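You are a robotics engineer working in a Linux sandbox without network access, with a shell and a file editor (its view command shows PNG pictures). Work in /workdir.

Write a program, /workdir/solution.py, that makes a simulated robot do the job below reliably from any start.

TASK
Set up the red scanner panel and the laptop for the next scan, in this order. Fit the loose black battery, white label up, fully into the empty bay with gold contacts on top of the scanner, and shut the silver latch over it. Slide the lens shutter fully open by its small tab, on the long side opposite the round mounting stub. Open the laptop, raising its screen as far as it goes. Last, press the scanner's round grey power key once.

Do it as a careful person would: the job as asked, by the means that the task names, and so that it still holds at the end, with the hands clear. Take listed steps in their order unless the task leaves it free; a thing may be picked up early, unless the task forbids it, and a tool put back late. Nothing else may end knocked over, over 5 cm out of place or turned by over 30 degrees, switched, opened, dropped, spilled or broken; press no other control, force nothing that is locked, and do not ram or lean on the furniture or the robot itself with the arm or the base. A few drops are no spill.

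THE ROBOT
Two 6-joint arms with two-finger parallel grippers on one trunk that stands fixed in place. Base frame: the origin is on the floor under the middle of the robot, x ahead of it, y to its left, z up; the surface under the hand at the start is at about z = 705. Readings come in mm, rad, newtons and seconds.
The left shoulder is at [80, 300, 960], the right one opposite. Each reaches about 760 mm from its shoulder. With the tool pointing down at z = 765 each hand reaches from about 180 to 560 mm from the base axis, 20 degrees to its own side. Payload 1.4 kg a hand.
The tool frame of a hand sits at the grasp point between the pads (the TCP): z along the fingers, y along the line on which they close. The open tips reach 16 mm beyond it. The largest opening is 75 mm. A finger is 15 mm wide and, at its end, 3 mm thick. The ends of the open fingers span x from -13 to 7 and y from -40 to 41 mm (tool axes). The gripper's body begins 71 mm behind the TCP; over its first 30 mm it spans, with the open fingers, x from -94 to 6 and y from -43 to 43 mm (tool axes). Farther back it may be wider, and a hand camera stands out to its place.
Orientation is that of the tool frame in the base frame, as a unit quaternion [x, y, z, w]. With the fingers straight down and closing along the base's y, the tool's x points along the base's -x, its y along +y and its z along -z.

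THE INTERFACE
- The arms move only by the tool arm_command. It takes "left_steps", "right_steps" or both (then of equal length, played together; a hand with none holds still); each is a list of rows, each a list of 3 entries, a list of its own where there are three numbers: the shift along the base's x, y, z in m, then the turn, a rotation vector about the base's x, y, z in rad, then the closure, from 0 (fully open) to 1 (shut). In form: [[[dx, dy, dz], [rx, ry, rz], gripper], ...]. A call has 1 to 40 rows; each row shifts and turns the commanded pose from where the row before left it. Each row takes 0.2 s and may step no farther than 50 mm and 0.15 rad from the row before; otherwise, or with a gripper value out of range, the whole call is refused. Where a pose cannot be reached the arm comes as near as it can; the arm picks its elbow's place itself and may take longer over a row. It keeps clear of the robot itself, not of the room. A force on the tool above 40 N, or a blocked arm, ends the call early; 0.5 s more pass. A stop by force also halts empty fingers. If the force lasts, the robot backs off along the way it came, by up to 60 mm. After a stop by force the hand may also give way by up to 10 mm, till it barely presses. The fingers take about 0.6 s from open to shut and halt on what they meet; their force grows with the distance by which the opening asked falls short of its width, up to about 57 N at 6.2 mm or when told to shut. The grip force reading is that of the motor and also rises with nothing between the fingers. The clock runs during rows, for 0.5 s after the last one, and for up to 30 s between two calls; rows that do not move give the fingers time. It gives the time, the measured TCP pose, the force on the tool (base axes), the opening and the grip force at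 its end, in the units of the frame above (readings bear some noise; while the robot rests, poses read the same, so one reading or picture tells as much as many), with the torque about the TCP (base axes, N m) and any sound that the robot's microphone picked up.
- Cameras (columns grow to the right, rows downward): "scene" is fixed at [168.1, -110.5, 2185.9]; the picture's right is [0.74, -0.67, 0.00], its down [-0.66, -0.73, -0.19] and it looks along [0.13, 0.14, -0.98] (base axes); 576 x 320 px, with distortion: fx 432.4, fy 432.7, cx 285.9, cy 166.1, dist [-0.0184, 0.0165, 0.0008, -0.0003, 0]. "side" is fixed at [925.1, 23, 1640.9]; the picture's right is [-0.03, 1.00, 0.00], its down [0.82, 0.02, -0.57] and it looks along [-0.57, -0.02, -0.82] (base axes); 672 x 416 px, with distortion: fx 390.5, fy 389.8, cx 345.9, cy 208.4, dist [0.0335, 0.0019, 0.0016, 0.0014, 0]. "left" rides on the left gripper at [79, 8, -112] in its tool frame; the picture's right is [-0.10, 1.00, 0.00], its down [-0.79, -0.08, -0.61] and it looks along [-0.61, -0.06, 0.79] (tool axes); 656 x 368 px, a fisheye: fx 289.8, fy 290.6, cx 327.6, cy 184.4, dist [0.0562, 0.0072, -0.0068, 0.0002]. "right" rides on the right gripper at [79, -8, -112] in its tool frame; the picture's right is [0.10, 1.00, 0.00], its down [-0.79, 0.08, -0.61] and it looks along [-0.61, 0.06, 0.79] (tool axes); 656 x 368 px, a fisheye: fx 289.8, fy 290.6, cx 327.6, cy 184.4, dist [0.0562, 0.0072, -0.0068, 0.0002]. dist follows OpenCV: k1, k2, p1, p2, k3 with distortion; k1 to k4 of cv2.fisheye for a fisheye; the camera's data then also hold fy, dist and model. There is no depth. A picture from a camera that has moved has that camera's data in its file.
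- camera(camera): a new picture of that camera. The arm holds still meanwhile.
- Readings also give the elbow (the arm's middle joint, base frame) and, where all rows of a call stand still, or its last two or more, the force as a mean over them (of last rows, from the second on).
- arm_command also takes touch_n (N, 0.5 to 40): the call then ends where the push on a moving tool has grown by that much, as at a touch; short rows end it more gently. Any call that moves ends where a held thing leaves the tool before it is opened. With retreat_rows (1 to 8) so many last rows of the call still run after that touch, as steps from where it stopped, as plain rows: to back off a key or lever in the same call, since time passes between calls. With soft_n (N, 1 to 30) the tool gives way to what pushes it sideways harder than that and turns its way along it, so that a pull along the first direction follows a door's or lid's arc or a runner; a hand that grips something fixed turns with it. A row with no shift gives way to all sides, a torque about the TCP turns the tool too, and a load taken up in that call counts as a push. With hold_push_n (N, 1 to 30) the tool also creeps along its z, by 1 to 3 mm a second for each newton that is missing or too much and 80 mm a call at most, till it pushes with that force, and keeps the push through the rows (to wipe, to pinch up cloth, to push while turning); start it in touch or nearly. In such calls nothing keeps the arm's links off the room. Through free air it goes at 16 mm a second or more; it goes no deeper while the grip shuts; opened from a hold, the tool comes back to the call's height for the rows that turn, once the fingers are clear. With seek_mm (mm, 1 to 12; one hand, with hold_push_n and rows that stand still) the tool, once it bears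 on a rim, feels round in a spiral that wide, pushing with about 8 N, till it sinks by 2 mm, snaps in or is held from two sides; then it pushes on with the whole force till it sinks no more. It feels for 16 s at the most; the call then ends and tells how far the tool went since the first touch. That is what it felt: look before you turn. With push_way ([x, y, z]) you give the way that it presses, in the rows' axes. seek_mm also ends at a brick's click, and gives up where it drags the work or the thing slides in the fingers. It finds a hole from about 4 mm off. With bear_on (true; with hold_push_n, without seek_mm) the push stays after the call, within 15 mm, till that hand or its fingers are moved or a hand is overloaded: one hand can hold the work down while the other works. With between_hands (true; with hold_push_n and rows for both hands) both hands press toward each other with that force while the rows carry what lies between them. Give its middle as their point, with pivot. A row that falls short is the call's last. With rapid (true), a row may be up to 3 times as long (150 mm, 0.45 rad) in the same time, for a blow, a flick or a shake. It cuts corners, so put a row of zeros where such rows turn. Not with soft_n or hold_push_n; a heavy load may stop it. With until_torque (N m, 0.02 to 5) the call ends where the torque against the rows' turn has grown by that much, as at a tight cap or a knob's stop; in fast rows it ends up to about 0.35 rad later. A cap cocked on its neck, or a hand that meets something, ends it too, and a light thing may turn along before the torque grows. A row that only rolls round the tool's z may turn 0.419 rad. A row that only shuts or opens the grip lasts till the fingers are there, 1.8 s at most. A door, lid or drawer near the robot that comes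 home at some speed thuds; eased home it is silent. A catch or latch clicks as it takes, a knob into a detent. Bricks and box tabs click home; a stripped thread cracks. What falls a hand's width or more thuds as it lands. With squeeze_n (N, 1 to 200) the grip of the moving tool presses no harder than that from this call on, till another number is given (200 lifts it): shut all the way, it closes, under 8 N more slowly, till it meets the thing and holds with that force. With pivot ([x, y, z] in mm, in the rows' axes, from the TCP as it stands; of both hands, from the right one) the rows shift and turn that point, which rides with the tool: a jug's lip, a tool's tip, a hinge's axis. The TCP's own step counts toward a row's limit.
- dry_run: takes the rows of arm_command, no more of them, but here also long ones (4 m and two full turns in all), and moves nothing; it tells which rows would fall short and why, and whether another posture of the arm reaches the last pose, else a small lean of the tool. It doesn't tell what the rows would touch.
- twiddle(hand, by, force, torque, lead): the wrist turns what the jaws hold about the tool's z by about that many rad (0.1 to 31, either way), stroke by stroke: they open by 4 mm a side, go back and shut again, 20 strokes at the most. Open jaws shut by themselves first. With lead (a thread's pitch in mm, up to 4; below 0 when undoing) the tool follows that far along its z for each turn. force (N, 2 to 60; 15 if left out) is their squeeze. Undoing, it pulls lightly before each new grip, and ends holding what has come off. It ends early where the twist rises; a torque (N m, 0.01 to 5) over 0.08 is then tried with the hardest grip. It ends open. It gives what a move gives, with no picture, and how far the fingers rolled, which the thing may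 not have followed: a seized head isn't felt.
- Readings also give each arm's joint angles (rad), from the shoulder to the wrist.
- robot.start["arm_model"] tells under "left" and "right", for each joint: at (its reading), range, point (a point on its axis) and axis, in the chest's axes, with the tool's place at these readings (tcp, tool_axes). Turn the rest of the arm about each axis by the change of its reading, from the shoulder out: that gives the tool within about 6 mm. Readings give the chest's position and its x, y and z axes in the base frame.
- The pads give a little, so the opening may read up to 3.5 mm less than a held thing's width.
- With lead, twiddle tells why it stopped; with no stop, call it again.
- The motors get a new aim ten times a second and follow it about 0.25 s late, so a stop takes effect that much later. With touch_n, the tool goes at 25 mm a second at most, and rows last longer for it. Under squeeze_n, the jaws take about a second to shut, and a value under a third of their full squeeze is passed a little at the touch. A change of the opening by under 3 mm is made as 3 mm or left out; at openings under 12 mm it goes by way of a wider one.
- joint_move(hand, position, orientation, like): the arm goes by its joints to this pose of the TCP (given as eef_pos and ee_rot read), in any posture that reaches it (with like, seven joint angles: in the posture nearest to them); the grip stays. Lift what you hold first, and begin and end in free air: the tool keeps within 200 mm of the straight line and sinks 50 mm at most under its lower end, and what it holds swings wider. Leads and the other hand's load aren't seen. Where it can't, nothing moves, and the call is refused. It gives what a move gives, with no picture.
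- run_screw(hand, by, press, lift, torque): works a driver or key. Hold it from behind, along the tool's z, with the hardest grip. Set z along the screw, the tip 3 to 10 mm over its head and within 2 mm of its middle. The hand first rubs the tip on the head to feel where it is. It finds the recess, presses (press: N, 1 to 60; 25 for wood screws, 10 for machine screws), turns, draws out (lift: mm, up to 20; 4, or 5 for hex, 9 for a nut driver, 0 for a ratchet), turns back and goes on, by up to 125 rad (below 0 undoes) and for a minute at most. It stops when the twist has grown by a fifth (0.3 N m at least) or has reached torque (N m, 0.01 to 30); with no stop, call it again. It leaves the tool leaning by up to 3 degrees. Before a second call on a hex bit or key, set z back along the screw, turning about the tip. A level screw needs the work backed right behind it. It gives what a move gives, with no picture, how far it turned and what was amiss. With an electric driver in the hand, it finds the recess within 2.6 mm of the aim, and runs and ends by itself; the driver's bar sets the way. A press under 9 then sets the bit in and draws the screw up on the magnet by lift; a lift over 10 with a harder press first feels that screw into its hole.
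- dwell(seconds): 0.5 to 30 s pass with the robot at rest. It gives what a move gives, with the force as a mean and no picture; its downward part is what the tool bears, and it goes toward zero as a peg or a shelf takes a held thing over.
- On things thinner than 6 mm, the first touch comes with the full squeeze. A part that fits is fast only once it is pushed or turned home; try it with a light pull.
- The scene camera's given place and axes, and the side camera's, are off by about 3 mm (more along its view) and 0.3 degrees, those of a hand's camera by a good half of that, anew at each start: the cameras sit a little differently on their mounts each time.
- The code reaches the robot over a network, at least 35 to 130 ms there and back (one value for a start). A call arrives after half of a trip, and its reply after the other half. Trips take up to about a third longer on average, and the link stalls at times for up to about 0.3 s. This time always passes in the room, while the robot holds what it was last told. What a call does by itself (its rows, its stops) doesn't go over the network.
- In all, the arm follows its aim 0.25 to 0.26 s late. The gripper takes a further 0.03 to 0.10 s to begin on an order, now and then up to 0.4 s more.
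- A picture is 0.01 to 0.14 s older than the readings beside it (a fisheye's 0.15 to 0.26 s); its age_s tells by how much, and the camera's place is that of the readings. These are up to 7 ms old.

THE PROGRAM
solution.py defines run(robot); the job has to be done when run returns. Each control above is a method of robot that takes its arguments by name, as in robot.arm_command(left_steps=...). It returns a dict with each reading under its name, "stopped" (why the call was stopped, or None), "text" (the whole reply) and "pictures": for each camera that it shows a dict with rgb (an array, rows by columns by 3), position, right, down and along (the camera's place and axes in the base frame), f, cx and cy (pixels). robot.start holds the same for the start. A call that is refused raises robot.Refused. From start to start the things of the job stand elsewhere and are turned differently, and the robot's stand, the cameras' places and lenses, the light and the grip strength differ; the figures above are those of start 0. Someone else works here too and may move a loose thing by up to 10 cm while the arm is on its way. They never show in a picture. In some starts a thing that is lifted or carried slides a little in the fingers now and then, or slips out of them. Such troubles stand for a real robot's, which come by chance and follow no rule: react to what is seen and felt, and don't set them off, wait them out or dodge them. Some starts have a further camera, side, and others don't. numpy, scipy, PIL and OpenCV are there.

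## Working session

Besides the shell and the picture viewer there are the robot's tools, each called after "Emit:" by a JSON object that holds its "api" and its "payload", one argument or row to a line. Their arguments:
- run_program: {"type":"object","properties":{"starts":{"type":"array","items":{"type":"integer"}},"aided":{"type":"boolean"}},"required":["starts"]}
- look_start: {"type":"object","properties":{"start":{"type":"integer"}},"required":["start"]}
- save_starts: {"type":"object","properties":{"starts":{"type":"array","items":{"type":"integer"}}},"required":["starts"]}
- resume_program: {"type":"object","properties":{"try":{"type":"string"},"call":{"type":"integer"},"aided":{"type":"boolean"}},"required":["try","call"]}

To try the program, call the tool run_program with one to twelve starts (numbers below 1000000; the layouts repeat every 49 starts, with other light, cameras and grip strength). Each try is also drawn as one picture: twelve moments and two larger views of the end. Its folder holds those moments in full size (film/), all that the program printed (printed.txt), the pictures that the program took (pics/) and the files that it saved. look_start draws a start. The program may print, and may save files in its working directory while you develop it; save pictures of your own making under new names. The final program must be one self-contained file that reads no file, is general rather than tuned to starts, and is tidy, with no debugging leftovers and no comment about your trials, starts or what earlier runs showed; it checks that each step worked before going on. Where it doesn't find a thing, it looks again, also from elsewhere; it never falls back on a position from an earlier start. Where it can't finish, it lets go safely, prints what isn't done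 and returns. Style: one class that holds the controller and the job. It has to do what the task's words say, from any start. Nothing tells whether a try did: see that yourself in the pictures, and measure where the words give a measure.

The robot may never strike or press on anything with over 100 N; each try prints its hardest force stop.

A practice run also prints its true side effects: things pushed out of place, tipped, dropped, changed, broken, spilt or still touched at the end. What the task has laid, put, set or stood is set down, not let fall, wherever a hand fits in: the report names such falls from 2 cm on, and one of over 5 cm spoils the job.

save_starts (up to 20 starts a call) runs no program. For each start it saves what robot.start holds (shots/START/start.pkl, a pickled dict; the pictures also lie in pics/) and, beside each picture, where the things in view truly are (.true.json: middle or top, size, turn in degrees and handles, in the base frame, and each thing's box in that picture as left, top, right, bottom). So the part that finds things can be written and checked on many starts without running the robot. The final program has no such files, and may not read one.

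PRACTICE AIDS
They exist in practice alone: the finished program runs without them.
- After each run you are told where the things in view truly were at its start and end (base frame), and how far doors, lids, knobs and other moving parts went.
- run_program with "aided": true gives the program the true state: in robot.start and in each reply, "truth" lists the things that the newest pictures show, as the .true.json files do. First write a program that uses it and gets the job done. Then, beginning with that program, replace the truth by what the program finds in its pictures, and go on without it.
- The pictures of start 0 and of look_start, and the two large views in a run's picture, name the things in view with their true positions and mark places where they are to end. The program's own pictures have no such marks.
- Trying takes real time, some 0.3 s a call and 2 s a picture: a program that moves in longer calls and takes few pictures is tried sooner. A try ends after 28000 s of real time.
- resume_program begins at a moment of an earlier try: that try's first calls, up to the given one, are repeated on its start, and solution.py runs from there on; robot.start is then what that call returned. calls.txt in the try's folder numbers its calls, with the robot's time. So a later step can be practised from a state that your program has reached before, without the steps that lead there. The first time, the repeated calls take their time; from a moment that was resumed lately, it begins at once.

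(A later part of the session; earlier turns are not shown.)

View /workdir/v/a.png

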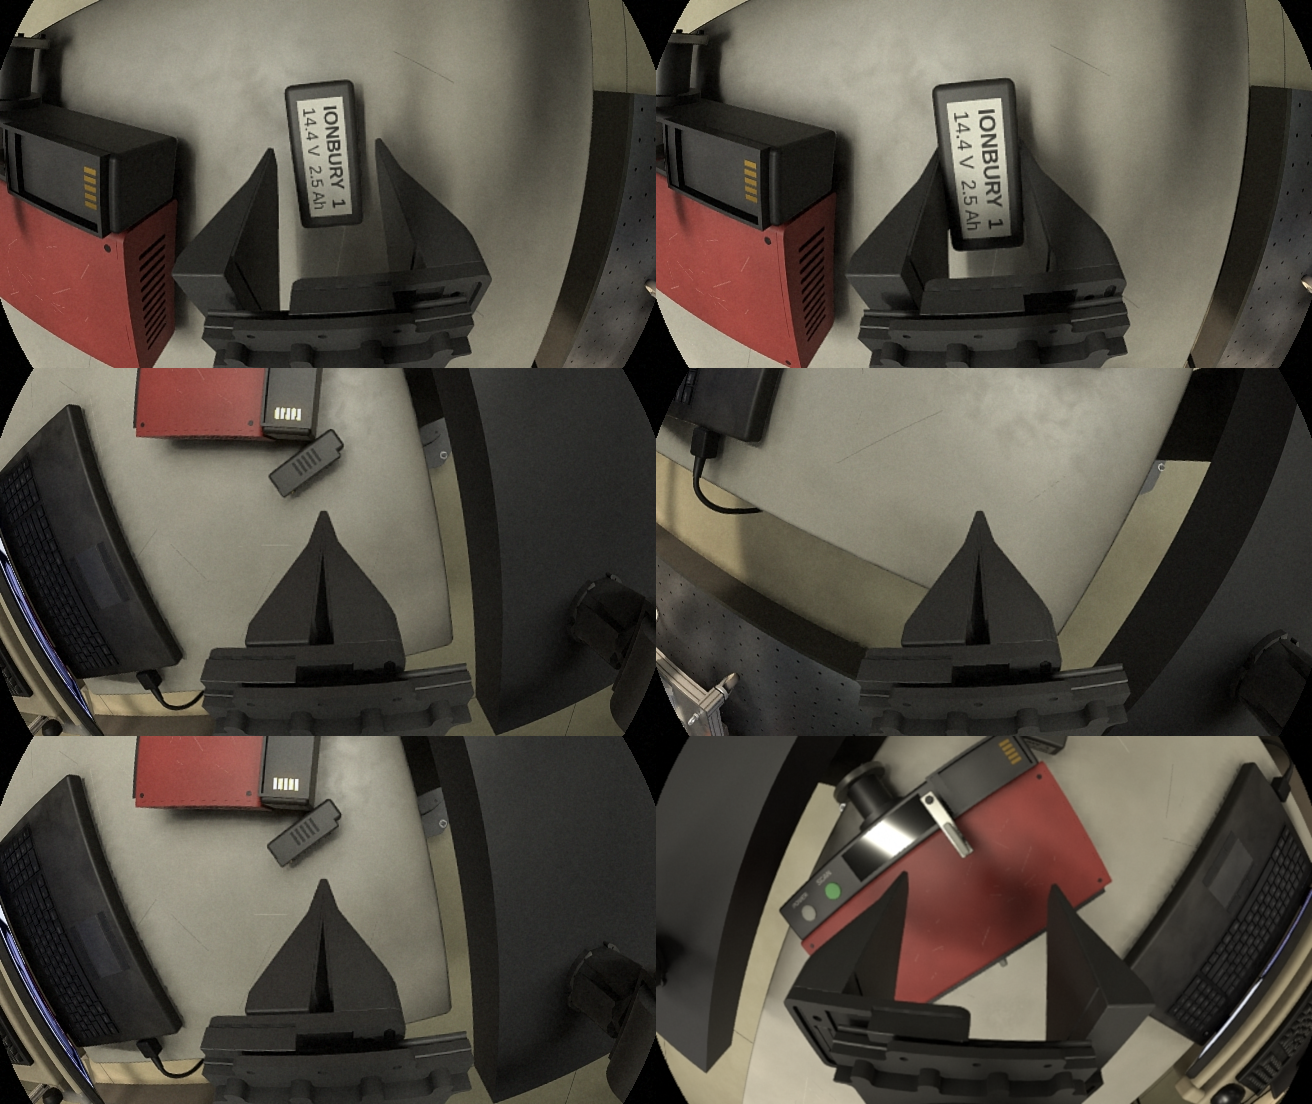

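```bash
cd /workdir && cat src/30_filter.py; cat tools/off.py; cat tools/py; cat exp/all.py; cat tools/build.sh
```

```text
class ScanSetup:
    """The controller of both arms and the job that it does."""

    def __init__(self, robot):
        self.robot = robot
        self.heard = ''
        self.take_readings(robot.start)
        self.fixed_cameras = [name for name in ('scene', 'side') if name in robot.start['pictures']]
        self.state = np.zeros(_ENDS[-1])
        self.spread = np.diag(np.concatenate(list(UNKNOWNS.values())) ** 2)
        self.state[SLOT['lid']] = 30 * DEG
        self.anchor = {}
        self.home = {}
        self.done, self.useless = [], []
        self.grasp_cost = GRASP_COST.copy()
        self.holder, self.taken_from = 'room', None
        self.face, self.key_touched = None, False
        self.calibrated = set()
        self.lens = {}
        self.aim = {hand: self.read_joints(hand) for hand in SIDE}
        self.trail = {hand: np.zeros(6) for hand in SIDE}
        self.closure = {hand: 0.0 for hand in SIDE}
        self.last_seen = dict(self.aim)
        self.random = np.random.default_rng(0)

    # ------------------------------------------------------------------ what is known

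    def read_joints(self, hand):
        return self.read[hand]

    def take_readings(self, readings):
        """Keeps a reply, and the joint angles that agree best with both its angles and its tool poses."""
        self.readings, self.read = readings, {}
        for hand in SIDE:
            q = np.delete(np.array(readings[hand + '_joint angles'], float), 2)
            slopes, error = tip_slopes(hand, q), readings[hand + '_eef_pos'] - forward(hand, q)[:3, 3]
            self.read[hand] = q + slopes @ np.linalg.solve(slopes.T @ slopes + 300 ** 2 * np.eye(3), error)
        self.heard += str(readings.get('heard') or '')

    def arm_error(self, hand, state=None):
        state = self.state if state is None else state
        return state[..., SLOT[hand]] + state[..., SLOT[hand + ' play']]

    def joints(self, hand):
        """The joint angles as they truly are."""
        return self.read_joints(hand) + self.arm_error(hand)

    def tool(self, hand):
        return forward(hand, self.joints(hand))

    def width(self, hand):
        return self.readings[hand + '_width']

    def value(self, name):
        return self.state[SLOT[name]][0]

    def frames(self, state=None):
        """The frames of the hands and of all things found so far."""
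        state = self.state if state is None else state
        frames = {hand: forward(hand, self.read_joints(hand) + self.arm_error(hand, state)) for hand in SIDE}
        frames['room'] = np.eye(4)
        for name in ('scanner', 'laptop', 'battery'):
            if name in self.anchor:
                parent = frames[self.holder if name == 'battery' else 'room']
                frames[name] = parent @ self.anchor[name] @ twist(state[..., SLOT[name]])
        latch, shutter, lid = (state[..., SLOT[name].start] for name in ('latch', 'shutter', 'lid'))
        if 'scanner' in frames:
            frames['latch'] = frames['scanner'] @ LATCH_PIVOT @ turn('z', latch)
            frames['shutter'] = frames['scanner'] @ shift(y=shutter)
        if 'laptop' in frames:
            frames['lid'] = frames['laptop'] @ HINGE @ turn('x', -lid)
        return frames

    def frame(self, name):
        return self.frames()[name]

    def assume(self, name, value, spread):
        """Sets a part of the state anew, with the given uncertainty."""
        slot = SLOT[name]
        self.state[slot] = value
        self.spread[slot, :] = self.spread[:, slot] = 0
        self.spread[slot, slot] = np.diag(np.atleast_1d(spread) ** 2.0)

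    def place(self, name, pose, spread, holder='room'):
        """Takes a thing to be at the pose; the battery may ride on a hand or on the scanner."""
        if name == 'battery':
            self.holder = holder
        self.anchor[name] = inverse(self.frame(holder)) @ pose
        self.assume(name, 0, spread)

    @contextmanager
    def supposing(self, name, pose):
        """Takes a thing to be at the pose for the time of a plan."""
        anchor = self.anchor[name]
        self.anchor[name] = pose @ inverse(twist(self.state[SLOT[name]]))
        try:
            yield
        finally:
            self.anchor[name] = anchor

    def riders(self, name):
        """The frames that move with a thing."""
        return RIDERS[name] + ('battery',) * (self.holder == name)

    def doubt(self, name, spread):
        """Makes a part of the state less certain."""
        self.spread[SLOT[name], SLOT[name]] += np.diag(np.atleast_1d(spread) ** 2.0)

    # ------------------------------------------------------------------------- seeing

    def look(self, camera):
        """Takes a picture and prepares it: its colour planes and where the robot does not hide it.

        Open fingers in a hand's own picture tell how its camera sits on the mount.
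        """
        view = dict(self.robot.camera(camera=camera)['pictures'][camera], name=camera)
        given = at(view['position'])
        given[:3, :3] = Rotation.from_matrix(np.array([view['right'], view['down'], view['along']]).T).as_matrix()
        if camera not in self.lens:
            self.lens[camera] = inverse(forward(camera, self.read_joints(camera))) @ given if camera in SIDE else given
        for hand in SIDE:
            slot, moved = SLOT[hand + ' play'], np.abs(self.read_joints(hand) - self.last_seen[hand]).sum()
            kept = np.exp(-moved / 0.8 - 0.02)
            self.state[slot] *= kept
            self.spread[slot, :] *= kept
            self.spread[:, slot] *= kept
            self.doubt(hand + ' play', PLAY * np.sqrt(1 - kept ** 2))
            self.last_seen[hand] = self.read_joints(hand)
        view['planes'], view['free'] = colour_planes(view['rgb']), np.ones(view['rgb'].shape[:2], np.float32)
        if camera in SIDE and self.width(camera) > OPEN - 0.7:
            self.correct(view, camera, share=0.75)
        view['free'] = self.free_pixels(view)
        return view

    def camera_frame(self, view, state=None, frames=None):
        state = self.state if state is None else state
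        parent = (frames or self.frames(state))[view['name'] if view['name'] in SIDE else 'room']
        return parent @ self.lens[view['name']] @ twist(state[..., SLOT[view['name'] + ' mount']])

    def free_pixels(self, view):
        """1 where the picture is not covered by the robot's arms or by the lens's dark corners."""
        hidden = np.zeros(view['rgb'].shape[:2], np.uint8)
        to_camera = inverse(self.camera_frame(view))
        for hand in SIDE:
            frames = arm_frames(hand, self.joints(hand))
            if hand == view['name']:
                half = self.width(hand) / 2
                blocks = [[[x, side * (half + y), z] for z, back, thick in pair for x in (7, back) for y in (0, thick)]
                          for pair in zip(FINGER, FINGER[1:]) for side in (1, -1)]
                blocks += [np.column_stack(grid((7, -60), (y, y + 8), (-63, -110))) for y in range(-48, 48, 8)]
                for block in blocks:
                    corners = project(view, carry(to_camera @ frames[-1], block))
                    cv2.fillConvexPoly(hidden, cv2.convexHull(np.int32(np.round(corners))), 1)
            else:
                balls = np.vstack([finger_balls(self.width(hand)), HAND_BALLS])
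                balls[:, :3] = carry(frames[-1], balls[:, :3])
                balls = np.vstack([balls, np.column_stack([link_centres(frames), LINK_RADII])])
                centres = carry(to_camera, balls[:, :3])
                for pixel, centre, radius in zip(project(view, centres), centres, balls[:, 3] + 10):
                    if centre[2] > radius:
                        cv2.circle(hidden, np.int32(np.round(pixel)).tolist(),
                                   int(view['f'] * radius / norm(centre)), 1, -1)
        rows, columns = np.indices(hidden.shape)
        if view['model'] == 'fisheye':
            hidden[np.hypot(columns - view['cx'], rows - view['cy']) > 1.125 * view['f']] = 1
        hidden[[0, -1]] = hidden[:, [0, -1]] = 1
        size = 11 if view['name'] in SIDE else 5
        return np.float32(1 - cv2.dilate(hidden, np.ones((size, size), np.uint8)))

    def in_sight(self, eye, points, frames, ignore=()):
        """Whether no known thing stands between the eye and each point."""
        clear = np.ones(np.broadcast(eye, points).shape[:-1], bool)
        for part, name, low, high in PARTS:
            if name in frames and name not in ignore:
                inside = inverse(frames[name])
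                clear &= ~box_crossed(carry(inside, eye), carry(inside, points), low, high)
        return clear

    def edge_pixels(self, view, edges, state, offset=0):
        """Where a picture shows the edges, moved by the offset, in each of the states."""
        frames = self.frames(state)
        to_camera = inverse(self.camera_frame(view, state, frames))
        points, local = edges['point'] + offset, np.zeros(state.shape[:-1] + (len(edges), 3))
        for name in set(edges['frame']):
            mine = edges['frame'] == name
            local[..., mine, :] = carry(to_camera @ frames[name], points[mine])
        return project(view, local)

    def visible_edges(self, view, edges, state):
        """Those of the edges that the picture should show, their pixels, normals and pixels per mm."""
        frames = self.frames(state)
        eye = self.camera_frame(view, state, frames)[:3, 3]
        points, towards = np.zeros((2, len(edges), 3))
        for name in set(edges['frame']):
            mine = edges['frame'] == name
            points[mine] = carry(frames[name], edges['point'][mine])
            towards[mine] = carry(inverse(frames[name]), eye) - edges['point'][mine]
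        pixels = self.edge_pixels(view, edges, state)
        along = unit(self.edge_pixels(view, edges, state, 0.3 * edges['along']) - pixels)
        normals = along[:, ::-1] * [1, -1]
        bounding = edges['from'] < 0
        outside = self.edge_pixels(view, edges, state, 0.3 * (edges['out'] + edges['face'] * bounding[:, None]))
        outward = ((outside - pixels) * normals).sum(1)
        seen = (((unit(towards) * edges['face']).sum(1) > 0.06 * ~bounding) & (sample(view['free'], pixels) > 0.9)
                & ((towards * edges['out']).sum(1) * edges['from'] >= 0) & self.in_sight(eye, points, frames))
        return edges[seen], pixels[seen], (normals * np.sign(outward)[:, None])[seen], view['f'] / norm(towards[seen])

    def match(self, view, *names):
        """Fits the state to the named edges in a picture: (share of them found, their number, state, spread)."""
        model = np.concatenate([EDGES[name] for name in names])
        values, axes = np.linalg.eigh(self.spread)
        root = (axes * np.sqrt(np.maximum(values, 0)))[:, values > 1e-14]
        step, size = np.zeros(root.shape[1]), root.shape[1]
        for widest in (40, 24, 12, 6, 3.5, 2.5, 2.5):
            state = self.state + root @ step
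            edges, pixels, normals, scale = self.visible_edges(view, model, state)
            if len(edges) < 8:
                return 0.0, 0, self.state, self.spread
            moved = self.edge_pixels(view, edges, state + 1e-3 * root.T)
            slope = ((moved - pixels) * normals).sum(2).T / 1e-3
            reach = np.minimum(widest, 3 * norm(slope) + 2.5)
            offset, contrast = find_edges(view, edges['colour'], pixels, normals, reach)
            found, wanted, miss = contrast > 0.035, offset + slope @ step, offset
            noise = 0.6 if names == ('label',) else 0.8 + 0.6 * scale    # the label's edges are the sharpest
            for _ in range(6):
                weight = found / noise ** 2 / (1 + (miss / np.maximum(reach / 4, 0.8)) ** 2)
                stiffness = np.eye(size) + slope.T @ (slope * weight[:, None])
                step = np.linalg.solve(stiffness, slope.T @ (weight * wanted))
                miss = wanted - slope @ step
        good = found & (np.abs(miss) < 1.2 + 0.3 * scale)
        share = good.mean() if step @ step < 60 else 0.0
        return share, int(good.sum()), self.state + root @ step, root @ np.linalg.solve(stiffness, root.T)

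    def correct(self, view, *names, share=0.6, least=14):
        """Corrects the state by the named edges if the picture shows them about where they are expected."""
        found, count, state, spread = self.match(view, *names)
        if found < share or count < least:
            return False
        self.state, self.spread = state, spread
        return True

    def scan(self, view, name, values, spread, *edges):
        """Tries the values for a moving part and keeps the one whose edges fit best; False if none fits."""
        before, fits = (self.state.copy(), self.spread.copy()), []
        for value in values:
            self.assume(name, value, spread)
            fits.append(self.match(view, *edges))
            self.state, self.spread = before[0].copy(), before[1].copy()
        share, count, state, spread = max(fits, key=lambda fit: fit[0] * fit[1])
        if share < 0.75 or count < 30:
            return False
        self.state, self.spread = state, spread
        return True

    def measure(self, view, name, values):
        """Sets a metal part, which may look light or dark, to the value at which its edges stand out most."""
        scores = []
        for value in values:
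            self.assume(name, value, values[1] - values[0])
            _, pixels, normals, _ = self.visible_edges(view, EDGES[name], self.state)
            sides = pixels + normals * np.array([-1.3, 1.3])[:, None, None]
            light, red = (sample(view['planes'][colour], sides) for colour in (LIGHT, RED))
            contrast = np.hypot(np.diff(light, axis=0), np.diff(red, axis=0)) / (light.sum(0) + 0.2)
            scores.append(np.minimum(contrast, 0.25).sum() / (len(pixels) + 5))
        self.assume(name, values[np.argmax(scores)], values[1] - values[0])
        return self.value(name)

    def may_lie(self, points, face):
        """Whether the battery could lie at the points: on the scanner, or beside it and in front of the laptop.

        A tipped battery is not looked for on the scanner's strip, which is as dark as it is.
        """
        frames = self.frames()
        gaps = {part: box_distance(carry(inverse(frames[name]), points - 10 * UP), np.subtract(low, 20 * UP), high)
                for part, name, low, high in PARTS if name in ('scanner', 'laptop')}
        beside = (np.min(list(gaps.values()), 0) > 12) & (carry(inverse(frames['laptop']), points)[..., 1] < -150)
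        on_top = (gaps['scanner'] == 0) & (gaps['strip'] > 12)
        if face == 'label':
            on_top = np.minimum(gaps['scanner'], gaps['strip']) == 0
        return np.where(points[..., 2] > TABLE + 55, on_top, beside & (points[..., 0] > 150))

    def search(self, view, look, marks, centre, radius, step, yaws, floor, count):
        """The poses within radius of centre at which a thing's marks agree best with the picture, with their scores."""
        pad = int(max(norm(m[:, :2]).max() for m in marks.values()) / step) + 2
        size = 2 * int(radius / step) + 1
        axis = (np.arange(size + 2 * pad) - size // 2 - pad) * step
        xs, ys = np.meshgrid(centre[0] + axis, centre[1] + axis, indexing='ij')
        camera, is_battery = self.camera_frame(view), look not in FOOTING
        things = {name: frame for name, frame in self.frames().items()
                  if name == 'room' or is_battery and name == 'scanner' and floor == TABLE}
        score = np.zeros((len(yaws), size, size), np.float32)
        for colour, points in marks.items():
            layers, blur = {}, 0.35 * step * view['f'] / norm(camera[:3, 3] - [*centre, floor])
            plane = cv2.GaussianBlur(view['planes'][colour], (0, 0), blur)
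            for z in set(points[:, 2]):
                world = np.stack([xs, ys, np.full_like(xs, floor + z)], -1).reshape(-1, 3)
                pixels = project(view, carry(inverse(camera), world))
                free = (sample(view['free'], pixels) > 0.9) & self.in_sight(camera[:3, 3], world, things)
                seen = sample(plane, pixels) * free
                layers[z] = np.float32(np.stack([free, seen, seen ** 2]).reshape((3,) + xs.shape))
            for k, yaw in enumerate(yaws):
                sums = np.zeros((2, 3, size, size), np.float32)
                cells = np.int32(np.round(carry(turn('z', yaw), points[:, :3])[:, :2] / step)) + pad
                for (i, j), (z, much) in zip(cells, points[:, 2:]):
                    sums[int(much)] += layers[z][:, i:i + size, j:j + size]
                total = sums.sum(0)
                number = total[0] + 1e-3
                means = sums[:, 1] / (sums[:, 0] + 1e-3)
                variance = np.maximum(total[2] / number - (total[1] / number) ** 2, 0)
                agreement = (means[1] - means[0]) * np.sqrt(sums[0, 0] * sums[1, 0] / (variance + 0.04 ** 2)) / number
                score[k] += agreement * np.minimum(number / (0.7 * len(points)), 1) / len(marks)
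        if is_battery:
            score *= self.may_lie(np.stack([xs, ys, np.full_like(xs, floor)], -1)[pad:-pad, pad:-pad], look)
        best = []
        for _ in range(count):
            k, i, j = np.unravel_index(score.argmax(), score.shape)
            best.append((float(score[k, i, j]), shift(xs[i + pad, 0], ys[0, j + pad], floor) @ turn('z', yaws[k])))
            near = 6
            score[np.abs(wrap(yaws - yaws[k])) < 35 * DEG, max(i - near, 0):i + near, max(j - near, 0):j + near] = -1
        return best
import sys,pickle,time; sys.path.insert(0,'/workdir/tools')
from sol import *
import sol
from truth import truth
from mont import mont
class Fake:
    def __init__(s,start): s.start=start; s.pics=dict(start['pictures'])
    def camera(s,camera): return {'pictures':{camera:s.pics[camera]}}
def shot(s): return ScanSetup(Fake(pickle.load(open(f'/workdir/shots/{s}/start.pkl','rb'))))
def true_frames(T):
    if not isinstance(T,dict): T=truth(T)
    P=lambda t:shift(*t['centre'][:2],TABLE)@turn('z',t['yaw']*DEG)
    return dict(scanner=P(T['red scanner panel']),battery=P(T['battery pack']),laptop=P(T['laptop'])@shift(30.3,137.65))
def diff(A,B): D=inverse(B)@A; return np.round([*D[:3,3],heading(D)/DEG],1)
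def draw(j,view,names,k=1,g=0.6,crop=None):
    im=cv2.resize((255*(view['rgb'][...,::-1]/255.)**g*(0.75+0.25*view['free'][...,None])).astype(np.uint8),None,fx=k,fy=k,interpolation=cv2.INTER_CUBIC)
    for n in names:
        e,px,nn,sc=j.visible_edges(view,EDGES[n],j.state)
        if not len(e): continue
        off,c=find_edges(view,e['colour'],px,nn,np.full(len(e),2.5))
        for p,o,cc in zip(px,off,c): cv2.circle(im,np.int32(np.round(((p+.5)*k-.5)*8)).tolist(),9,(0,255,0) if cc>0.035 and abs(o)<1.5 else (255,80,0),-1,cv2.LINE_AA,3)
    return im
def load(run): return pickle.load(open(f'/workdir/runs/{run}/views.pkl','rb'))
def restore(d):
    """(job, view) as they were when the picture was taken"""
    j=ScanSetup.__new__(ScanSetup); j.__dict__.update({k:x for k,x in pickle.loads(pickle.dumps(d)).items() if k!='pic'})
    if 'read' not in d: j.take_readings(j.readings)
    if d['pic'] is None: return j,None
    v=dict(d['pic']); v['planes']=colour_planes(v['rgb']); v['free']=j.free_pixels(v); return j,v
def ortho(j,view,frame,o,ex,ey,ur,vr,k=5,g=0.45,step=10):
    us=np.arange(ur[0],ur[1],1/k); vs=np.arange(vr[1],vr[0],-1/k); U,W=np.meshgrid(us,vs)
    P=np.array(o,float)+U[...,None]*np.array(ex,float)+W[...,None]*np.array(ey,float)
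    im=cv2.remap(view['rgb'],project(view,carry(inverse(j.camera_frame(view))@frame,P.reshape(-1,3))).reshape(U.shape+(2,)).astype(np.float32),None,cv2.INTER_CUBIC)
    im=im[...,::-1].astype(np.float32); im=(255*np.clip(im/max(np.percentile(im,97),1),0,1)**g).astype(np.uint8).copy()
    for u in range(int(np.ceil(ur[0]/step))*step,int(ur[1]),step):
        x=int((u-ur[0])*k); cv2.putText(im,str(u),(x-10,im.shape[0]-4),0,0.35,(255,0,0))
        for w in range(int(np.ceil(vr[0]/step))*step,int(vr[1]),step): cv2.circle(im,(x,int((vr[1]-w)*k)),1,(0,255,0),-1)
    for w in range(int(np.ceil(vr[0]/step))*step,int(vr[1]),step): cv2.putText(im,str(w),(0,int((vr[1]-w)*k)+3),0,0.35,(255,0,0))
    return im
#!/bin/bash
# runs stdin as a python script with tools/ importable and off.* imported
cd /workdir/tools; (echo "from off import *"; cat) | exec python3 - "$@"
def run(robot): guarded(robot, job)
def job(j):
    j.do_job()
    for c in j.fixed_cameras: j.look(c)
#!/bin/bash
# build.sh [experiment]: concatenates src/*.py (and the debug class plus an experiment) into solution.py
cd /workdir; cat src/*.py | grep -v '^ *self\.note(' > tools/sol.py
if [ -n "$1" ]; then cat src/*.py tools/dbg.py $1 > solution.py; else cp tools/sol.py solution.py; fi
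python3 -m py_compile solution.py
```

```bash
cd /workdir && cat src/10_geometry.py; cat runs/072_start603/pics/041_left.json
```

```text
"""Sets up the scanner panel and the laptop: battery, latch, shutter, lid, power key.

Lengths are in mm, angles in rad, poses are 4 x 4 frames in the robot's base frame. One
Kalman filter holds the places of the things and the errors of the arms and cameras; each
picture corrects it by a fit of the things' edges. Moves are chosen from many candidates
by reach and clearance, and each step is checked in a picture before the next begins.
"""
import re
from contextlib import contextmanager

import cv2
import numpy as np
from scipy.interpolate import interp1d
from scipy.sparse.csgraph import dijkstra
from scipy.spatial.transform import Rotation

DEG = np.pi / 180
TABLE = 705.0
SIDE = {'left': 1, 'right': -1}
OTHER = {'left': 'right', 'right': 'left'}


# ------------------------------------------------------------------------------ frames

def shift(x=0.0, y=0.0, z=0.0):
    """Frames moved by x, y and z, which may be arrays."""
    frames = np.zeros(np.broadcast(x, y, z).shape + (4, 4)) + np.eye(4)
    frames[..., 0, 3], frames[..., 1, 3], frames[..., 2, 3] = x, y, z
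    return frames


def at(points):
    """Frames moved to the points."""
    return shift(*np.moveaxis(np.asarray(points, float), -1, 0))


def turn(axis, angle):
    """Frames turned about the axis 'x', 'y' or 'z'."""
    a, b = {'x': (1, 2), 'y': (2, 0), 'z': (0, 1)}[axis]
    frames = np.zeros(np.shape(angle) + (4, 4)) + np.eye(4)
    frames[..., a, a] = frames[..., b, b] = np.cos(angle)
    frames[..., b, a] = np.sin(angle)
    frames[..., a, b] = -np.sin(angle)
    return frames


def twist(six):
    """Frames from a shift and three angles."""
    six = np.asarray(six, float)
    return at(six[..., :3]) @ turn('z', six[..., 5]) @ turn('y', six[..., 4]) @ turn('x', six[..., 3])


def inverse(frames):
    return np.linalg.inv(frames)


def carry(frames, points):
    """Points of a frame, seen from outside it."""
    points = np.asarray(points, float)
    if points.ndim == 1:
        return frames[..., :3, :3] @ points + frames[..., :3, 3]
    return points @ np.swapaxes(frames[..., :3, :3], -1, -2) + frames[..., None, :3, 3]


def rotation_between(start, end):
    """The rotation vector, in base axes, that turns one frame into another."""
    return Rotation.from_matrix(end[:3, :3] @ start[:3, :3].T).as_rotvec()


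def heading(frame):
    return np.arctan2(frame[..., 1, 0], frame[..., 0, 0])


def wrap(angle):
    return (angle + np.pi) % (2 * np.pi) - np.pi


def norm(vectors):
    return np.linalg.norm(vectors, axis=-1)


def unit(vectors):
    return vectors / (norm(vectors)[..., None] + 1e-12)


def box_distance(points, low, high):
    beyond = np.maximum(np.maximum(low - points, points - high), 0)
    return np.sqrt(np.einsum('...i,...i', beyond, beyond))


def box_rim(low, high):
    """Points round the upper rim of a box."""
    share = np.linspace(0, 1, int(max(np.subtract(high, low)) / 25) + 3)
    x, y = np.concatenate([grid(share, (0, 1)), grid((0, 1), share)], 1)
    return low + np.column_stack([x, y, np.full(len(x), 0.95)]) * np.subtract(high, low)


def grid(*axes):
    """All combinations of the axes' values, one flat array for each axis."""
    return [a.ravel() for a in np.meshgrid(*axes, indexing='ij')]


# --------------------------------------------------------------------------------- arm

LOWER = np.array([-2.583, -1.536, 0.035, -1.536, 0.035, -2.059])
UPPER = np.array([3.019, 2.059, 3.054, 1.536, 3.107, 2.059])
UPPER_ARM, FOREARM, WRIST, ELBOW_BEND = 264.0, 252.2, 73.8, 0.2403
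PARK = np.array([-0.75, -0.55, 2.0, 0.92, np.pi / 2, 0.0])
SLACK = np.array([0.2, 0.7, 0.28, 0.3, 0.3, 0.27]) * DEG    # how far friction holds a joint behind its aim
STIFFNESS = np.array([80, 80, 80, 10, 10, 10]) * 1000.0       # N mm per rad
MOST_GIVE = 110.0    # how far the aim may run ahead of a tool that pushes
JOINT_LEVER = np.array([450, 450, 350, 200, 200, 100])
TOOL = shift(44.0, 0.0, 166.3)
DOWN = turn('y', np.pi)
TIP = shift(0.0, 0.0, 16.0)
OPEN = 75.0
CAMERA = shift(79, 0, -112) @ turn('y', -0.657) @ turn('z', np.pi / 2)
# A finger's outline: height along the tool, its back edge and its thickness.
FINGER = np.array([[16, -5, 3], [6, -13, 3.5], [-12, -28, 6.5], [-31, -47, 13.5],
                   [-46, -67, 21], [-55, -93, 23], [-72, -93, 24]])


def arm_frames(hand, q):
    """The frames of shoulder, elbow, wrist, hand and tool at the joint angles q."""
    s, q = SIDE[hand], np.moveaxis(np.asarray(q, float), -1, 0)
    shoulder = shift(60, 300 * s, 960) @ turn('z', -s * q[0]) @ shift(20) @ turn('y', q[1])
    elbow = shoulder @ shift(z=UPPER_ARM) @ turn('y', q[2] - ELBOW_BEND)
    wrist = elbow @ shift(z=FOREARM) @ turn('y', q[3] + ELBOW_BEND)
    palm = wrist @ shift(z=WRIST) @ turn('x', -s * (q[4] - np.pi / 2)) @ turn('z', -s * q[5])
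    return shoulder, elbow, wrist, palm, palm @ TOOL


def forward(hand, q):
    return arm_frames(hand, q)[-1]


def backward(hand, poses):
    """The joint angles for tool poses; NaN where the arm is too short."""
    s = SIDE[hand]
    palm = shift(-60, -300 * s, -960) @ poses @ inverse(TOOL)
    swing = np.arctan2(palm[..., 1, 3], palm[..., 0, 3])
    palm = turn('z', -swing) @ palm
    pitch = np.arctan2(palm[..., 0, 2], palm[..., 2, 2]) % (2 * np.pi)
    yaw = np.arcsin(np.clip(-palm[..., 1, 2], -1, 1))
    rest = turn('x', -yaw) @ turn('y', -pitch) @ palm
    roll = np.arctan2(rest[..., 1, 0], rest[..., 0, 0])
    out = palm[..., 0, 3] - 20 - WRIST * np.sin(pitch)
    up = palm[..., 2, 3] - WRIST * np.cos(pitch)
    cosine = (out ** 2 + up ** 2 - UPPER_ARM ** 2 - FOREARM ** 2) / (2 * UPPER_ARM * FOREARM)
    bend = np.arccos(np.where(np.abs(cosine) < 1.05, np.clip(cosine, -1, 1), np.nan))
    lift = np.arctan2(out, up) - np.arctan2(FOREARM * np.sin(bend), UPPER_ARM + FOREARM * np.cos(bend))
    return np.stack([-s * swing, lift, bend + ELBOW_BEND, pitch - lift - bend - ELBOW_BEND,
                     np.pi / 2 - s * yaw, -s * roll], -1)


def tip_slopes(hand, q):
    """How far the fingertips move for each joint's turn, in mm per rad."""
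    tips = carry(forward(hand, q[..., None, :] + 1e-4 * np.eye(7, 6)), TIP[:3, 3])
    return (tips[..., :6, :] - tips[..., 6:, :]) / 1e-4


def softness(hand, q, ways):
    """How far the fingertips give under a force in the ways, in mm per N."""
    return (tip_slopes(hand, q) @ ways[..., None])[..., 0] ** 2 @ (1 / STIFFNESS)


def spaced(hand, corners, pace):
    """Joint angles along the corners, so far apart that the tool steps by pace mm at most."""
    corners = np.vstack([corners[0], np.clip(corners[1:], LOWER + 0.01, UPPER - 0.01)])
    corners[:, 2] = np.maximum(corners[:, 2], ELBOW_BEND + 0.06)
    fine = np.vstack([np.linspace(a, b, 12, endpoint=False) for a, b in zip(corners, corners[1:])] + [corners[-1]])
    poses = forward(hand, fine)
    angles = Rotation.from_matrix(poses[1:, :3, :3] @ poses[:-1, :3, :3].transpose(0, 2, 1)).magnitude()
    effort = np.maximum(norm(np.diff(poses[:, :3, 3], axis=0)) / pace, angles / min(0.12, pace / 150))
    effort = np.concatenate([[0], np.cumsum(effort + 1e-9)])
    return interp1d(effort, fine, axis=0)(np.linspace(0, effort[-1], int(np.ceil(effort[-1])) + 1))


def finger_balls(width):
    """Balls (x, y, z, radius) in the tool frame that fill both fingers, those of the tips first."""
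    balls = []
    for z in (14.5, 9, 2, -6, -14, -24, -36, -50, -62):
        back, thick = (np.interp(-z, -FINGER[:, 0], FINGER[:, k]) for k in (1, 2))
        r = thick / 2
        for x in np.linspace(6.5 - r, back + r, 3 if z > 0 else 5):
            balls += [[x, side * (width / 2 + r), z, r] for side in (1, -1)]
    return np.array(balls)


TIP_BALLS = finger_balls(0)[:18]
# The gripper's body, its motor and, last, the camera on its stalk.
HAND_BALLS = np.array([[x, y, -86, 15] for x in (-79, -56, -32, -9) for y in (-28, 0, 28)]
                      + [[-44, 0, -122, 36], [-44, 0, -166, 38], [20, 0, -132, 12], [50, 0, -128, 12],
                         [86, 0, -120, 22]], float)


# Balls (x, y, z, radius) in the upper arm, the cranked forearm and the wrist, whose motor stands out.
LINK_BALLS = [np.array(balls, float) for balls in (
    [[0, 0, 90, 38], [0, 0, 150, 38], [0, 0, 210, 42], [0, 0, 264, 50]],
    [[-60, 0, 20, 38], [-44, 0, 80, 36], [-30, 0, 135, 36], [-15, 0, 195, 36], [0, 0, 252, 40]],
    [[0, 0, 37, 34], [-52, 0, 68, 37], [-78, 0, 68, 38]])]
LINK_RADII = np.vstack(LINK_BALLS)[:, 3]


def link_centres(frames):
    return np.concatenate([carry(frame, balls[:, :3]) for frame, balls in zip(frames, LINK_BALLS)], -2)


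def leaning(leans, spin_step=15):
    """Tool orientations that lean from straight down by the given degrees."""
    rows = [(lean, way, spin) for lean in leans for way in range(0, 360, 20 if lean else 360)
            for spin in range(0, 360, spin_step)]
    lean, way, spin = np.array(rows).T * DEG
    return turn('z', way) @ turn('y', -lean) @ turn('z', spin) @ DOWN


def angle_between(a, b):
    return np.arccos(np.clip((unit(a) * unit(b)).sum(-1), -1, 1))


def tip_lead(turns, ways):
    """How far the shut fingers reach beyond the middle of their tips, by orientation and way."""
    return (carry(turns, TIP_BALLS[:, :3] - TIP[:3, 3]) @ np.transpose(ways) + TIP_BALLS[:, 3:]).max(-2)


def touching(points, ways, turns):
    """Poses of the shut hand, by orientation and point, whose tips bear on each point in its way."""
    return at(points - tip_lead(turns, ways)[..., None] * ways) @ turns[:, None] @ inverse(TIP)


def pinching(frame, pitches, depth):
    """Tool poses that close along the frame's y from above, with the tips depth below its origin."""
    flip, pitch = grid((0, np.pi), np.array(pitches) * DEG)
    height = 16 * np.cos(pitch) + np.where(pitch > 0, 6.5, -5) * np.sin(pitch) - depth
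    return frame @ shift(z=height) @ turn('z', flip) @ turn('y', -pitch) @ DOWN


# ------------------------------------------------------------------------------ things

# Each part is a box (part, frame that it rides on, low corner, high corner).
PARTS = [
    ('table', 'room', (-2000, -2000, 0), (2000, 2000, TABLE)),
    ('trunk', 'room', (-78, -430, 800), (163, 430, 862)),
    ('trunk', 'room', (-70, -30, 862), (-10, 30, 1400)),
    ('trunk', 'room', (20, 260, 862), (110, 340, 990)),
    ('trunk', 'room', (20, -340, 862), (110, -260, 990)),
    ('scanner', 'scanner', (-22, -160, 0), (123, 160, 71)),
    ('strip', 'scanner', (-68, -157, 0), (-22, 157, 69)),
    ('rim', 'scanner', (-68, 58, 60), (-22, 150, 75.5)),
    ('stub', 'scanner', (-121, -28, 7), (-68, 28, 63)),
    ('rail', 'scanner', (123, -155, 54), (126.5, 155, 60)),
    ('post', 'scanner', (-49, 48, 69), (-40, 57, 106)),
    ('bar', 'latch', (-6, -5.5, 99.5), (54, 5.5, 103.5)),
    ('fin', 'latch', (24, -3, 103), (54, 3, 117)),
    ('tab', 'shutter', (123, 7, 22), (140, 15, 52)),
    ('battery', 'battery', (-19, -42, 0), (19, 42, 30)),
    ('base', 'laptop', (-204, -284, 0), (204, 6, 35)),
    ('plug', 'laptop', (-275, -220, 0), (-204, -185, 35)),
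    ('lid', 'lid', (-204, -270, -3.5), (204, -7, 8.5)),
]
BAY = shift(-45.1, 104.8, 69.0)
LATCH_PIVOT = shift(-44.6, 52.6)
POWER_KEY = np.array([-39.6, -122.0, 71.0])
DISPLAY = np.column_stack(grid(np.linspace(-54, -32, 6), np.linspace(-42, 32, 12), [71]))
LABEL = np.column_stack(grid(np.linspace(-11.5, 11.5, 24), np.linspace(-32, 32, 65), [30]))
CORNERS = np.column_stack(grid((-12.5, -10, 10, 12.5), (-38, -35, 35, 38), [37]))
FEET = np.column_stack(grid((-45, 100), (-140, 140), [0]))
LATCH_SHUT = 90 * DEG
SHUTTER_TRAVEL = 34.0
HINGE = shift(z=40.0)
RED_TOP = 71.0
LID_STOP = 130 * DEG
LOOKOUTS = np.array([[x, y, TABLE + 30] for x in (300, 540) for y in (0, 280, -280)])
RIDERS = {'scanner': ('scanner', 'latch', 'shutter'), 'laptop': ('laptop', 'lid'), 'battery': ('battery',)}
MIDDLE = {'scanner': shift(0, 0), 'laptop': shift(-30, -138)}
# The middle of a thing's friction on the table, how widely that friction is spread, and its force.
FOOTING = {'scanner': (shift(25, 0), 122, 15), 'laptop': (shift(0, -130), 180, 21)}


def battery_grasps():
    """Tool poses in the battery's frame, with the fingertips clear of the bay's rim, and how awkward each is."""
    poses = np.concatenate([pinching(shift(0, along, 30) @ turn('z', np.pi / 2), range(-30, 41, 10), 18)
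                            for along in (-20, -10, 0, 10, 20)])
    pitch = np.arcsin(-poses[:, 2, 0])
    return poses, 8 * np.abs(pitch + 10 * DEG) + 25 * np.maximum(pitch - 25 * DEG, 0) + 0.25 * np.abs(poses[:, 1, 3])


GRASPS, GRASP_COST = battery_grasps()
ROLLS = {'back': np.pi, 'flank': np.pi / 2}    # what brings the label up, by the face that is up
TABLE_STOPS = (0, 0.15, 0.3, 0.45)    # shares of the way to the laptop at which a tipped battery may be set down
GAPE = 52.0    # the opening round the battery


def is_up(battery):
    """Whether a pose of the battery is on top of the scanner rather than on the table."""
    return battery[..., 2, 3] > TABLE + 55


def hover_height(battery):
    """How far above its grasp the fingers are clear of the battery and of a scanner beside it."""
    return 50 if is_up(battery) else 75


def rolled(places, angle):
    """The battery's poses after a turn about its long axis."""
    return places @ shift(z=15) @ turn('y', angle) @ shift(z=-15)


def dipped(side, inward, height, tilted):
    """The battery's pose over the bay, by the lower corner that goes in first: on one side, at the contacts' end."""
    corner = np.array([19 * side, 42, 0])
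    tilt = turn('x', -5 * DEG * tilted) @ turn('y', 9 * DEG * side * tilted)
    return BAY @ at(corner + [-side * inward, -inward, height]) @ tilt @ at(-corner)


def lid_moment(angle):
    """What it takes to raise the lid against its friction and its weight, in N mm."""
    return np.maximum(1400 + 1250 * np.cos(angle), 900)


def lid_ways(angles):
    """The ways to push the lid: square to it, but flatter while it is low, as the arms are soft upward."""
    return turn('x', -np.maximum(angles, 0.7 * angles + 27 * DEG))[:, :3, 2]


def slid(name, point, direction, steps):
    """A thing's poses, seen from the first, as the point is slid 10 mm at a time, and the force that this takes."""
    centre, radius, friction = FOOTING[name]
    way = turn('z', direction)[:3, 0]
    lever = np.cross(point - centre[:3, 3], way)[2] / radius
    advance = 10 / (1 + lever ** 2)
    half = turn('z', advance * lever / radius / 2)
    step = centre @ half @ at(advance * way) @ half @ inverse(centre)
    return np.array([np.linalg.matrix_power(step, k) for k in range(steps + 1)]), friction / np.hypot(1, lever)


def overhang(start, ends):
    """How much farther out to the side, where the table may end, the scanner's two outer feet come.

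    It stands on three feet, so the outermost one counts less.
    """
    first, last = (np.sort(np.abs(carry(frames, FEET)[..., 1]), -1)[..., 2:] for frames in (start, ends))
    return np.maximum(last - np.maximum(first, first[1] - 45), 0) @ [1, 0.5]


def displacement(name, start, ends):
    """How far a thing is out of place, as a share of 50 mm or of 30 degrees."""
    change = inverse(start @ MIDDLE[name]) @ ends @ MIDDLE[name]
    return ((norm(change[..., :2, 3]) / 50) ** 4 + (heading(change) / (30 * DEG)) ** 4) ** 0.25
{"position": [254.0, 129.7, 1048.8], "right": [-0.9647, 0.2419, -0.1041], "down": [0.203, 0.9351, 0.2903], "along": [0.1676, 0.2589, -0.9512], "f": 289.8, "cx": 327.6, "cy": 184.4, "fy": 290.6, "dist": [0.0562, 0.0072, -0.0068, 0.0002], "model": "fisheye", "age_s": 0.183}
```

```bash
cd /workdir && cat tools/dbg.py; sed -n 1,140p src/40_motion.py
```

```text
import pickle, time
np.set_printoptions(suppress=True)
class Dbg(ScanSetup):
    def __init__(s, robot):
        s.views = []; s.T = []; s.t0 = time.time()
        if 'scene' not in robot.start['pictures']: robot.start['pictures']['scene'] = None
        s.truth = {}
        class Tap:
            def __getattr__(_, k): return getattr(robot, k)
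            def camera(_, **kw):
                r = robot.camera(**kw)
                s.truth.update({t['name']: t for t in r.get('truth') or []}); return r
        super().__init__(Tap())
    def look(s, camera):
        v = super().look(camera)
        s.views.append(dict(pic={k: x for k, x in v.items() if k not in ('planes', 'free')}, **s.snapshot()))
        return v
    def snapshot(s):
        d = {k: x for k, x in s.__dict__.items() if k not in ('robot', 'views', 'T', 't0')}
        d['readings'] = {k: x for k, x in s.readings.items() if k not in ('pictures', 'truth', 'arm_model')}
        return pickle.loads(pickle.dumps(d))
    def correct(s, view, *names, **kw):
        m = s.match(view, *names); ok = super().correct(view, *names, **kw)
        print('  see', len(s.views) - 1, view['name'], names, '%.2f' % m[0], m[1], ok)
        return ok
    def play(s, hand, *a, **kw):
        ok = super().play(hand, *a, **kw)
        s.T.append((hand, s.readings['t'], s.aim[hand].copy(), s.read[hand].copy(), s.readings[hand + '_ft_force'], s.readings[hand + '_ft_torque'], s.width(hand)))
        extra = [l for l in s.readings['text'].split('\n') if (l.split(':')[0] not in s.readings or 'reach' in l) and l.strip()]
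        if extra or not ok: print('  !!', hand, s.readings['t'], s.readings['stopped'], ' | '.join(extra)[:300])
        return ok
    def take_readings(s, r):
        if r.get('heard'): print('  HEARD', r['t'], r['heard'])
        super().take_readings(r)
    def show(s, hand, pose=None, tag=''):
        r = s.readings; o = '%s %s t%.0f' % (tag, hand[0], r['t'])
        if pose is not None: o += ' err %s %s' % (np.round((s.tool(hand) - pose)[:3, 3], 1), np.round(rotation_between(pose, s.tool(hand)) / DEG, 1))
        print(o, 'F', r[hand + '_ft_force'], 'w', r[hand + '_width'], r[hand + '_finger_force'])
    def rel(s, a, b):
        D = inverse(a) @ b
        return np.round(np.r_[D[:3, 3], Rotation.from_matrix(D[:3, :3]).as_rotvec() / DEG], 1)
    def dump(s):
        s.views.append(dict(pic=None, **s.snapshot())); pickle.dump(s.views, open('views.pkl', 'wb')); pickle.dump(s.T, open('calls.pkl', 'wb'))
    def note(s, tag, see=True, hand=None, pose=None):
        if see is None: return print(tag, 't%.0f' % s.readings['t'])
        if hand: return s.show(hand, pose, tag)
        if see: s.see_held(s.holder); s.show(s.holder)
        print(tag, 'in bay', s.rel(s.frame('scanner') @ BAY, s.frame('battery')))
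    def pick(s, hand, index):
        grasp = GRASPS[index]; print('pick', s.face, hand, 'pitch %.0f' % (np.arcsin(-grasp[2, 0]) / DEG), grasp[:3, 3].round(0), 'battery at', s.rel(np.eye(4), s.frame('battery'))); return super().pick(hand, index)
    def set_down(s, hand, pose):
        print('set down at', s.rel(s.frame('scanner'), pose)); return super().set_down(hand, pose)
    def scan(s, view, name, *a):
        ok = super().scan(view, name, *a); m = s.match(view, *a[2:]); T = s.truth
        print('  scan', name, ok, '%.2f %d' % m[:2], 'value %.1f' % (s.value(name) / (1 if name == 'shutter' else DEG)))
        if name == 'lid': print('       laptop', s.rel(np.eye(4), s.frame('laptop') @ shift(-30.3, -137.65))[[0, 1, 5]], *(('TRUE', T['laptop lid']['now'], T['laptop']['centre'][:2], T['laptop']['yaw'], T['laptop']['tilt']) if 'laptop lid' in T else ()))
        return ok
    def detect(s, view, name, *a, **kw):
        ok = super().detect(view, name, *a, **kw)
        if (name in ('scanner', 'laptop') and not ok) or (name in ROLLS and ok) or (name == 'flank'): print('  detect', view['name'], name, ok)
        return ok
def guarded(robot, job):
    j = Dbg(robot)
    try: job(j)
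    except Exception:
        import traceback, sys; traceback.print_exc(file=sys.stdout)
    j.dump(); print('\n' * 2500)
def resumed(robot, run, t, job):
    """goes on from the state kept with the last picture at robot time t"""
    V = pickle.load(open(f'/workdir/runs/{run}/views.pkl', 'rb'))
    d = [d for d in V if abs(d['readings']['t'] - t) < 0.06][0]
    robot.start['pictures'] = {'scene': None}
    j = Dbg(robot); truth = j.truth
    j.__dict__.update({k: x for k, x in d.items() if k != 'pic'}); j.truth = truth
    try: job(j)
    except Exception:
        import traceback, sys; traceback.print_exc(file=sys.stdout)
    j.dump(); print('\n' * 2500)

    # ----------------------------------------------------------------------- planning

    def clearance(self, hand, q, width, touch=(), moved=None):
        """The least gap between the arm at the joint angles q and all else; its tips may meet the parts in touch."""
        frames = {**self.frames(), **(moved or {})}
        arm, fingers, tips = arm_frames(hand, q), finger_balls(width), len(TIP_BALLS)
        if self.holder == hand and 'battery' not in (moved or {}):
            load = carry(inverse(frames[hand]) @ frames.pop('battery'),
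                         np.column_stack(grid((-12, 12), np.linspace(-35, 35, 6), (7, 23))))
            fingers, tips = np.vstack([np.column_stack([load, np.full(len(load), 7)]), fingers]), tips + len(load)
        balls, links = np.vstack([fingers + [0, 0, 0, 1], HAND_BALLS + [0, 0, 0, 5]]), link_centres(arm)
        centres = np.concatenate([carry(arm[-1], balls[:, :3]), links[..., 2:, :]], -2)
        radii = np.concatenate([balls[:, 3], LINK_RADII[2:] + 8])
        gap = (norm(centres[..., len(balls) - 1, None, :] - links[..., :9, :]) - LINK_RADII[:9]).min(-1) - 12
        for part, name, low, high in PARTS:
            if name in frames:
                first = tips if part in touch else 0
                distance = box_distance(carry(inverse(frames[name]), centres[..., first:, :]), low, high)
                spare = 8 * (name in RIDERS['laptop'] and not {'lid', 'base'} & set(touch))
                gap = np.minimum(gap, (distance - radii[first:]).min(-1) - spare)
        other = arm_frames(OTHER[hand], PARK if moved is not None else self.joints(OTHER[hand]))
        for centre, radius in [*zip(link_centres(other), LINK_RADII)][1::2] + [(carry(other[-1], [-10, 0, -75]), 105)]:
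            gap = np.minimum(gap, norm(centres[..., len(fingers):, :] - centre).min(-1) - 45 - radius)
        return np.minimum(gap, self.trunk_gap(hand, q))

    def trunk_gap(self, hand, q):
        """The gap between the gripper and the trunk as the robot sees it, which refuses to close that gap."""
        centres = carry(forward(hand, q - self.state[SLOT[hand]]), HAND_BALLS[:, :3])
        return (box_distance(centres, *PARTS[1][2:]) - HAND_BALLS[:, 3]).min(-1) - 4

    def room_around(self, name, places):
        """The least gap between a thing, at each of the places, and all other things."""
        frames, riders = self.frames(), self.riders(name)
        rims = [carry(inverse(frames[name]) @ frames[frame], box_rim(low, high))
                for _, frame, low, high in PARTS if frame in riders]
        points = carry(places, np.vstack(rims))
        return np.min([box_distance(carry(inverse(frames[frame]), points), low, high).min(-1)
                       for part, frame, low, high in PARTS
                       if frame in frames and frame not in riders and part != 'table'], 0)

    def joint_room(self, hand, q):
        """How far the joints are from their ends and the elbow from full stretch."""
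        read = q - self.state[SLOT[hand]]
        room = np.minimum(np.minimum(read, q) - LOWER, UPPER - np.maximum(read, q))
        room[..., 2] = np.minimum(room[..., 2], 0.6 * (read[..., 2] - ELBOW_BEND - 0.2))
        return np.nan_to_num(room.min(-1), nan=-1)

    def rate(self, hand, paths, width, touch=(), moved=None, margin=0.0, loads=None):
        """A score for each path of tool poses, the other arm parked; -inf if it fails.

        It counts the joints' room, the clearance and how far the arm gives under the loads on its way.
        """
        q = backward(hand, paths)
        room, score = self.joint_room(hand, q).min(-1), np.full(len(paths), -np.inf)
        rows, give = np.flatnonzero(room > 0.05), np.zeros(len(paths))
        if loads is not None:
            loads = np.broadcast_to(loads, q.shape[:2] + (3,))[rows]
            give[rows] = (softness(hand, q[rows], unit(loads)) * norm(loads)).max(-1)
            rows = rows[give[rows] < MOST_GIVE - 30]
        for part in np.array_split(rows, len(rows) // 300 + 1) if len(rows) else ():
            gap = self.clearance(hand, q[part], width, touch, moved or {}).min(-1) - margin
            score[part] = np.where(gap > 0, 30 * np.minimum(room[part], 0.3) + np.minimum(gap, 12), -np.inf)
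        return score - give / 6 - np.maximum(give - 60, 0) / 3

    def best_path(self, paths, cost, width, hands=SIDE, **limits):
        """The hand and the index of the best of the paths, or (None, None)."""
        scores = {hand: self.rate(hand, paths, width, **limits) - cost for hand in hands}
        hand = max(scores, key=lambda h: scores[h].max() + 2 * self.is_out(h))
        return (hand, int(scores[hand].argmax())) if np.isfinite(scores[hand].max()) else (None, None)

    def is_out(self, hand):
        return np.abs(self.read_joints(hand) - PARK).max() > 0.2

    def waypoints(self, hand, ends):
        """Joint angles by way of which the arm may go from one end to the other, the ends first."""
        poses, blend = forward(hand, ends), self.random.uniform(0, 1, (260, 1))
        nodes = [[PARK]] + [backward(hand, shift(z=up) @ poses @ shift(z=-back))
                            for up, back in zip(*grid((0, 35, 80, 150), (0, 50, 120))) if up or back]
        between = ends[0] * blend + ends[1] * (1 - blend)
        nodes.append(between[:60] + self.random.normal(-0.1, 0.4, (60, 6)))
        if self.holder == hand:
            places = forward(hand, between[60:]) @ self.held()
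            places = shift(*places[:, :2, 3].T, TABLE + 120) @ turn('z', heading(places))
            places = places @ twist(self.random.normal(0, [35, 35, 30, 0.08, 0.08, 0.2], (200, 6)))
            nodes.append(backward(hand, self.holding_at(places)))
        nodes = np.vstack(nodes)
        nodes = nodes[self.joint_room(hand, nodes) > 0.03]
        return np.vstack([ends, nodes[self.clearance(hand, nodes, self.width(hand)) > 10]])

    def route(self, hand, goal, room):
        """Joint angles that lead to the goal with so much room round the arm; the battery is kept low and level."""
        ends, width = np.array([self.joints(hand), goal]), self.width(hand)
        poses, gaps, nodes = forward(hand, ends), self.clearance(hand, ends, width), self.waypoints(hand, ends)
        length = norm((nodes[:, None] - nodes) * JOINT_LEVER) + 10
        if self.holder == hand:
            places = forward(hand, (nodes[:, None] + nodes) / 2) @ self.held()
            tilt, height = angle_between(places[..., :3, 2], UP), places[..., 2, 3] - TABLE
            risk = (tilt / 0.15) ** 2 + np.maximum(height - 120, 0) / 50
            length *= 1 + (risk.diagonal()[:, None] + 4 * risk + risk.diagonal()) / 6
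        proven = set()
        while True:
            before = dijkstra(length, indices=1, return_predecessors=True)[1]
            if before[0] < 0:
                return None
            chain = [0]
            while chain[-1] != 1:
                chain.append(before[chain[-1]])
            for a, b in set(zip(chain, chain[1:])) - proven:
                q = np.linspace(nodes[a], nodes[b], int(length[a, b] / 12) + 3)
                away = norm(forward(hand, q)[:, None, :3, 3] - poses[:, :3, 3])
                wanted = np.minimum(gaps - 2.5 + 0.2 * np.maximum(away - 25, 0), room).min(1)
                if (self.clearance(hand, q, width) < wanted).any():
                    length[a, b] = length[b, a] = 0
                    break
                proven.add((a, b))
            else:
                return nodes[chain[1:]]

    # ------------------------------------------------------------------------- moving

    def play(self, hand, path, pace=40.0, still=1, **options):
        """Commands the arm through the joint angles, pace mm a row; False if it was stopped or fell short."""
        q = spaced(hand, np.vstack([self.aim[hand], path]), pace)
        q = np.vstack([q] + [q[-1]] * still)
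        poses = forward(hand, q)
        rows = [[((b - a)[:3, 3] / 1000).tolist(), rotation_between(a, b).tolist(), self.closure[hand]]
                for a, b in zip(poses, poses[1:])]
        for first in range(0, len(rows), 40):
            self.take_readings(self.robot.arm_command(**{hand + '_steps': rows[first:first + 40]}, **options))
            short = re.search(r'out of reach.*?row (\d+).*?short by ([\d.]+) mm', self.readings['text'])
            aims = q[first + 1:first + 41]
            if short:
                row = first + int(short[1])
                left = min(float(short[2]) / (norm((poses[row] - poses[row - 1])[:3, 3]) + 1e-6), 1)
                aims = [*q[first + 1:row], q[row] + left * (q[row - 1] - q[row])]
            for aim in aims:
                self.trail[hand] = np.clip(self.trail[hand] + aim - self.aim[hand], -SLACK, SLACK)
                self.aim[hand] = aim
            if self.readings['stopped']:
```

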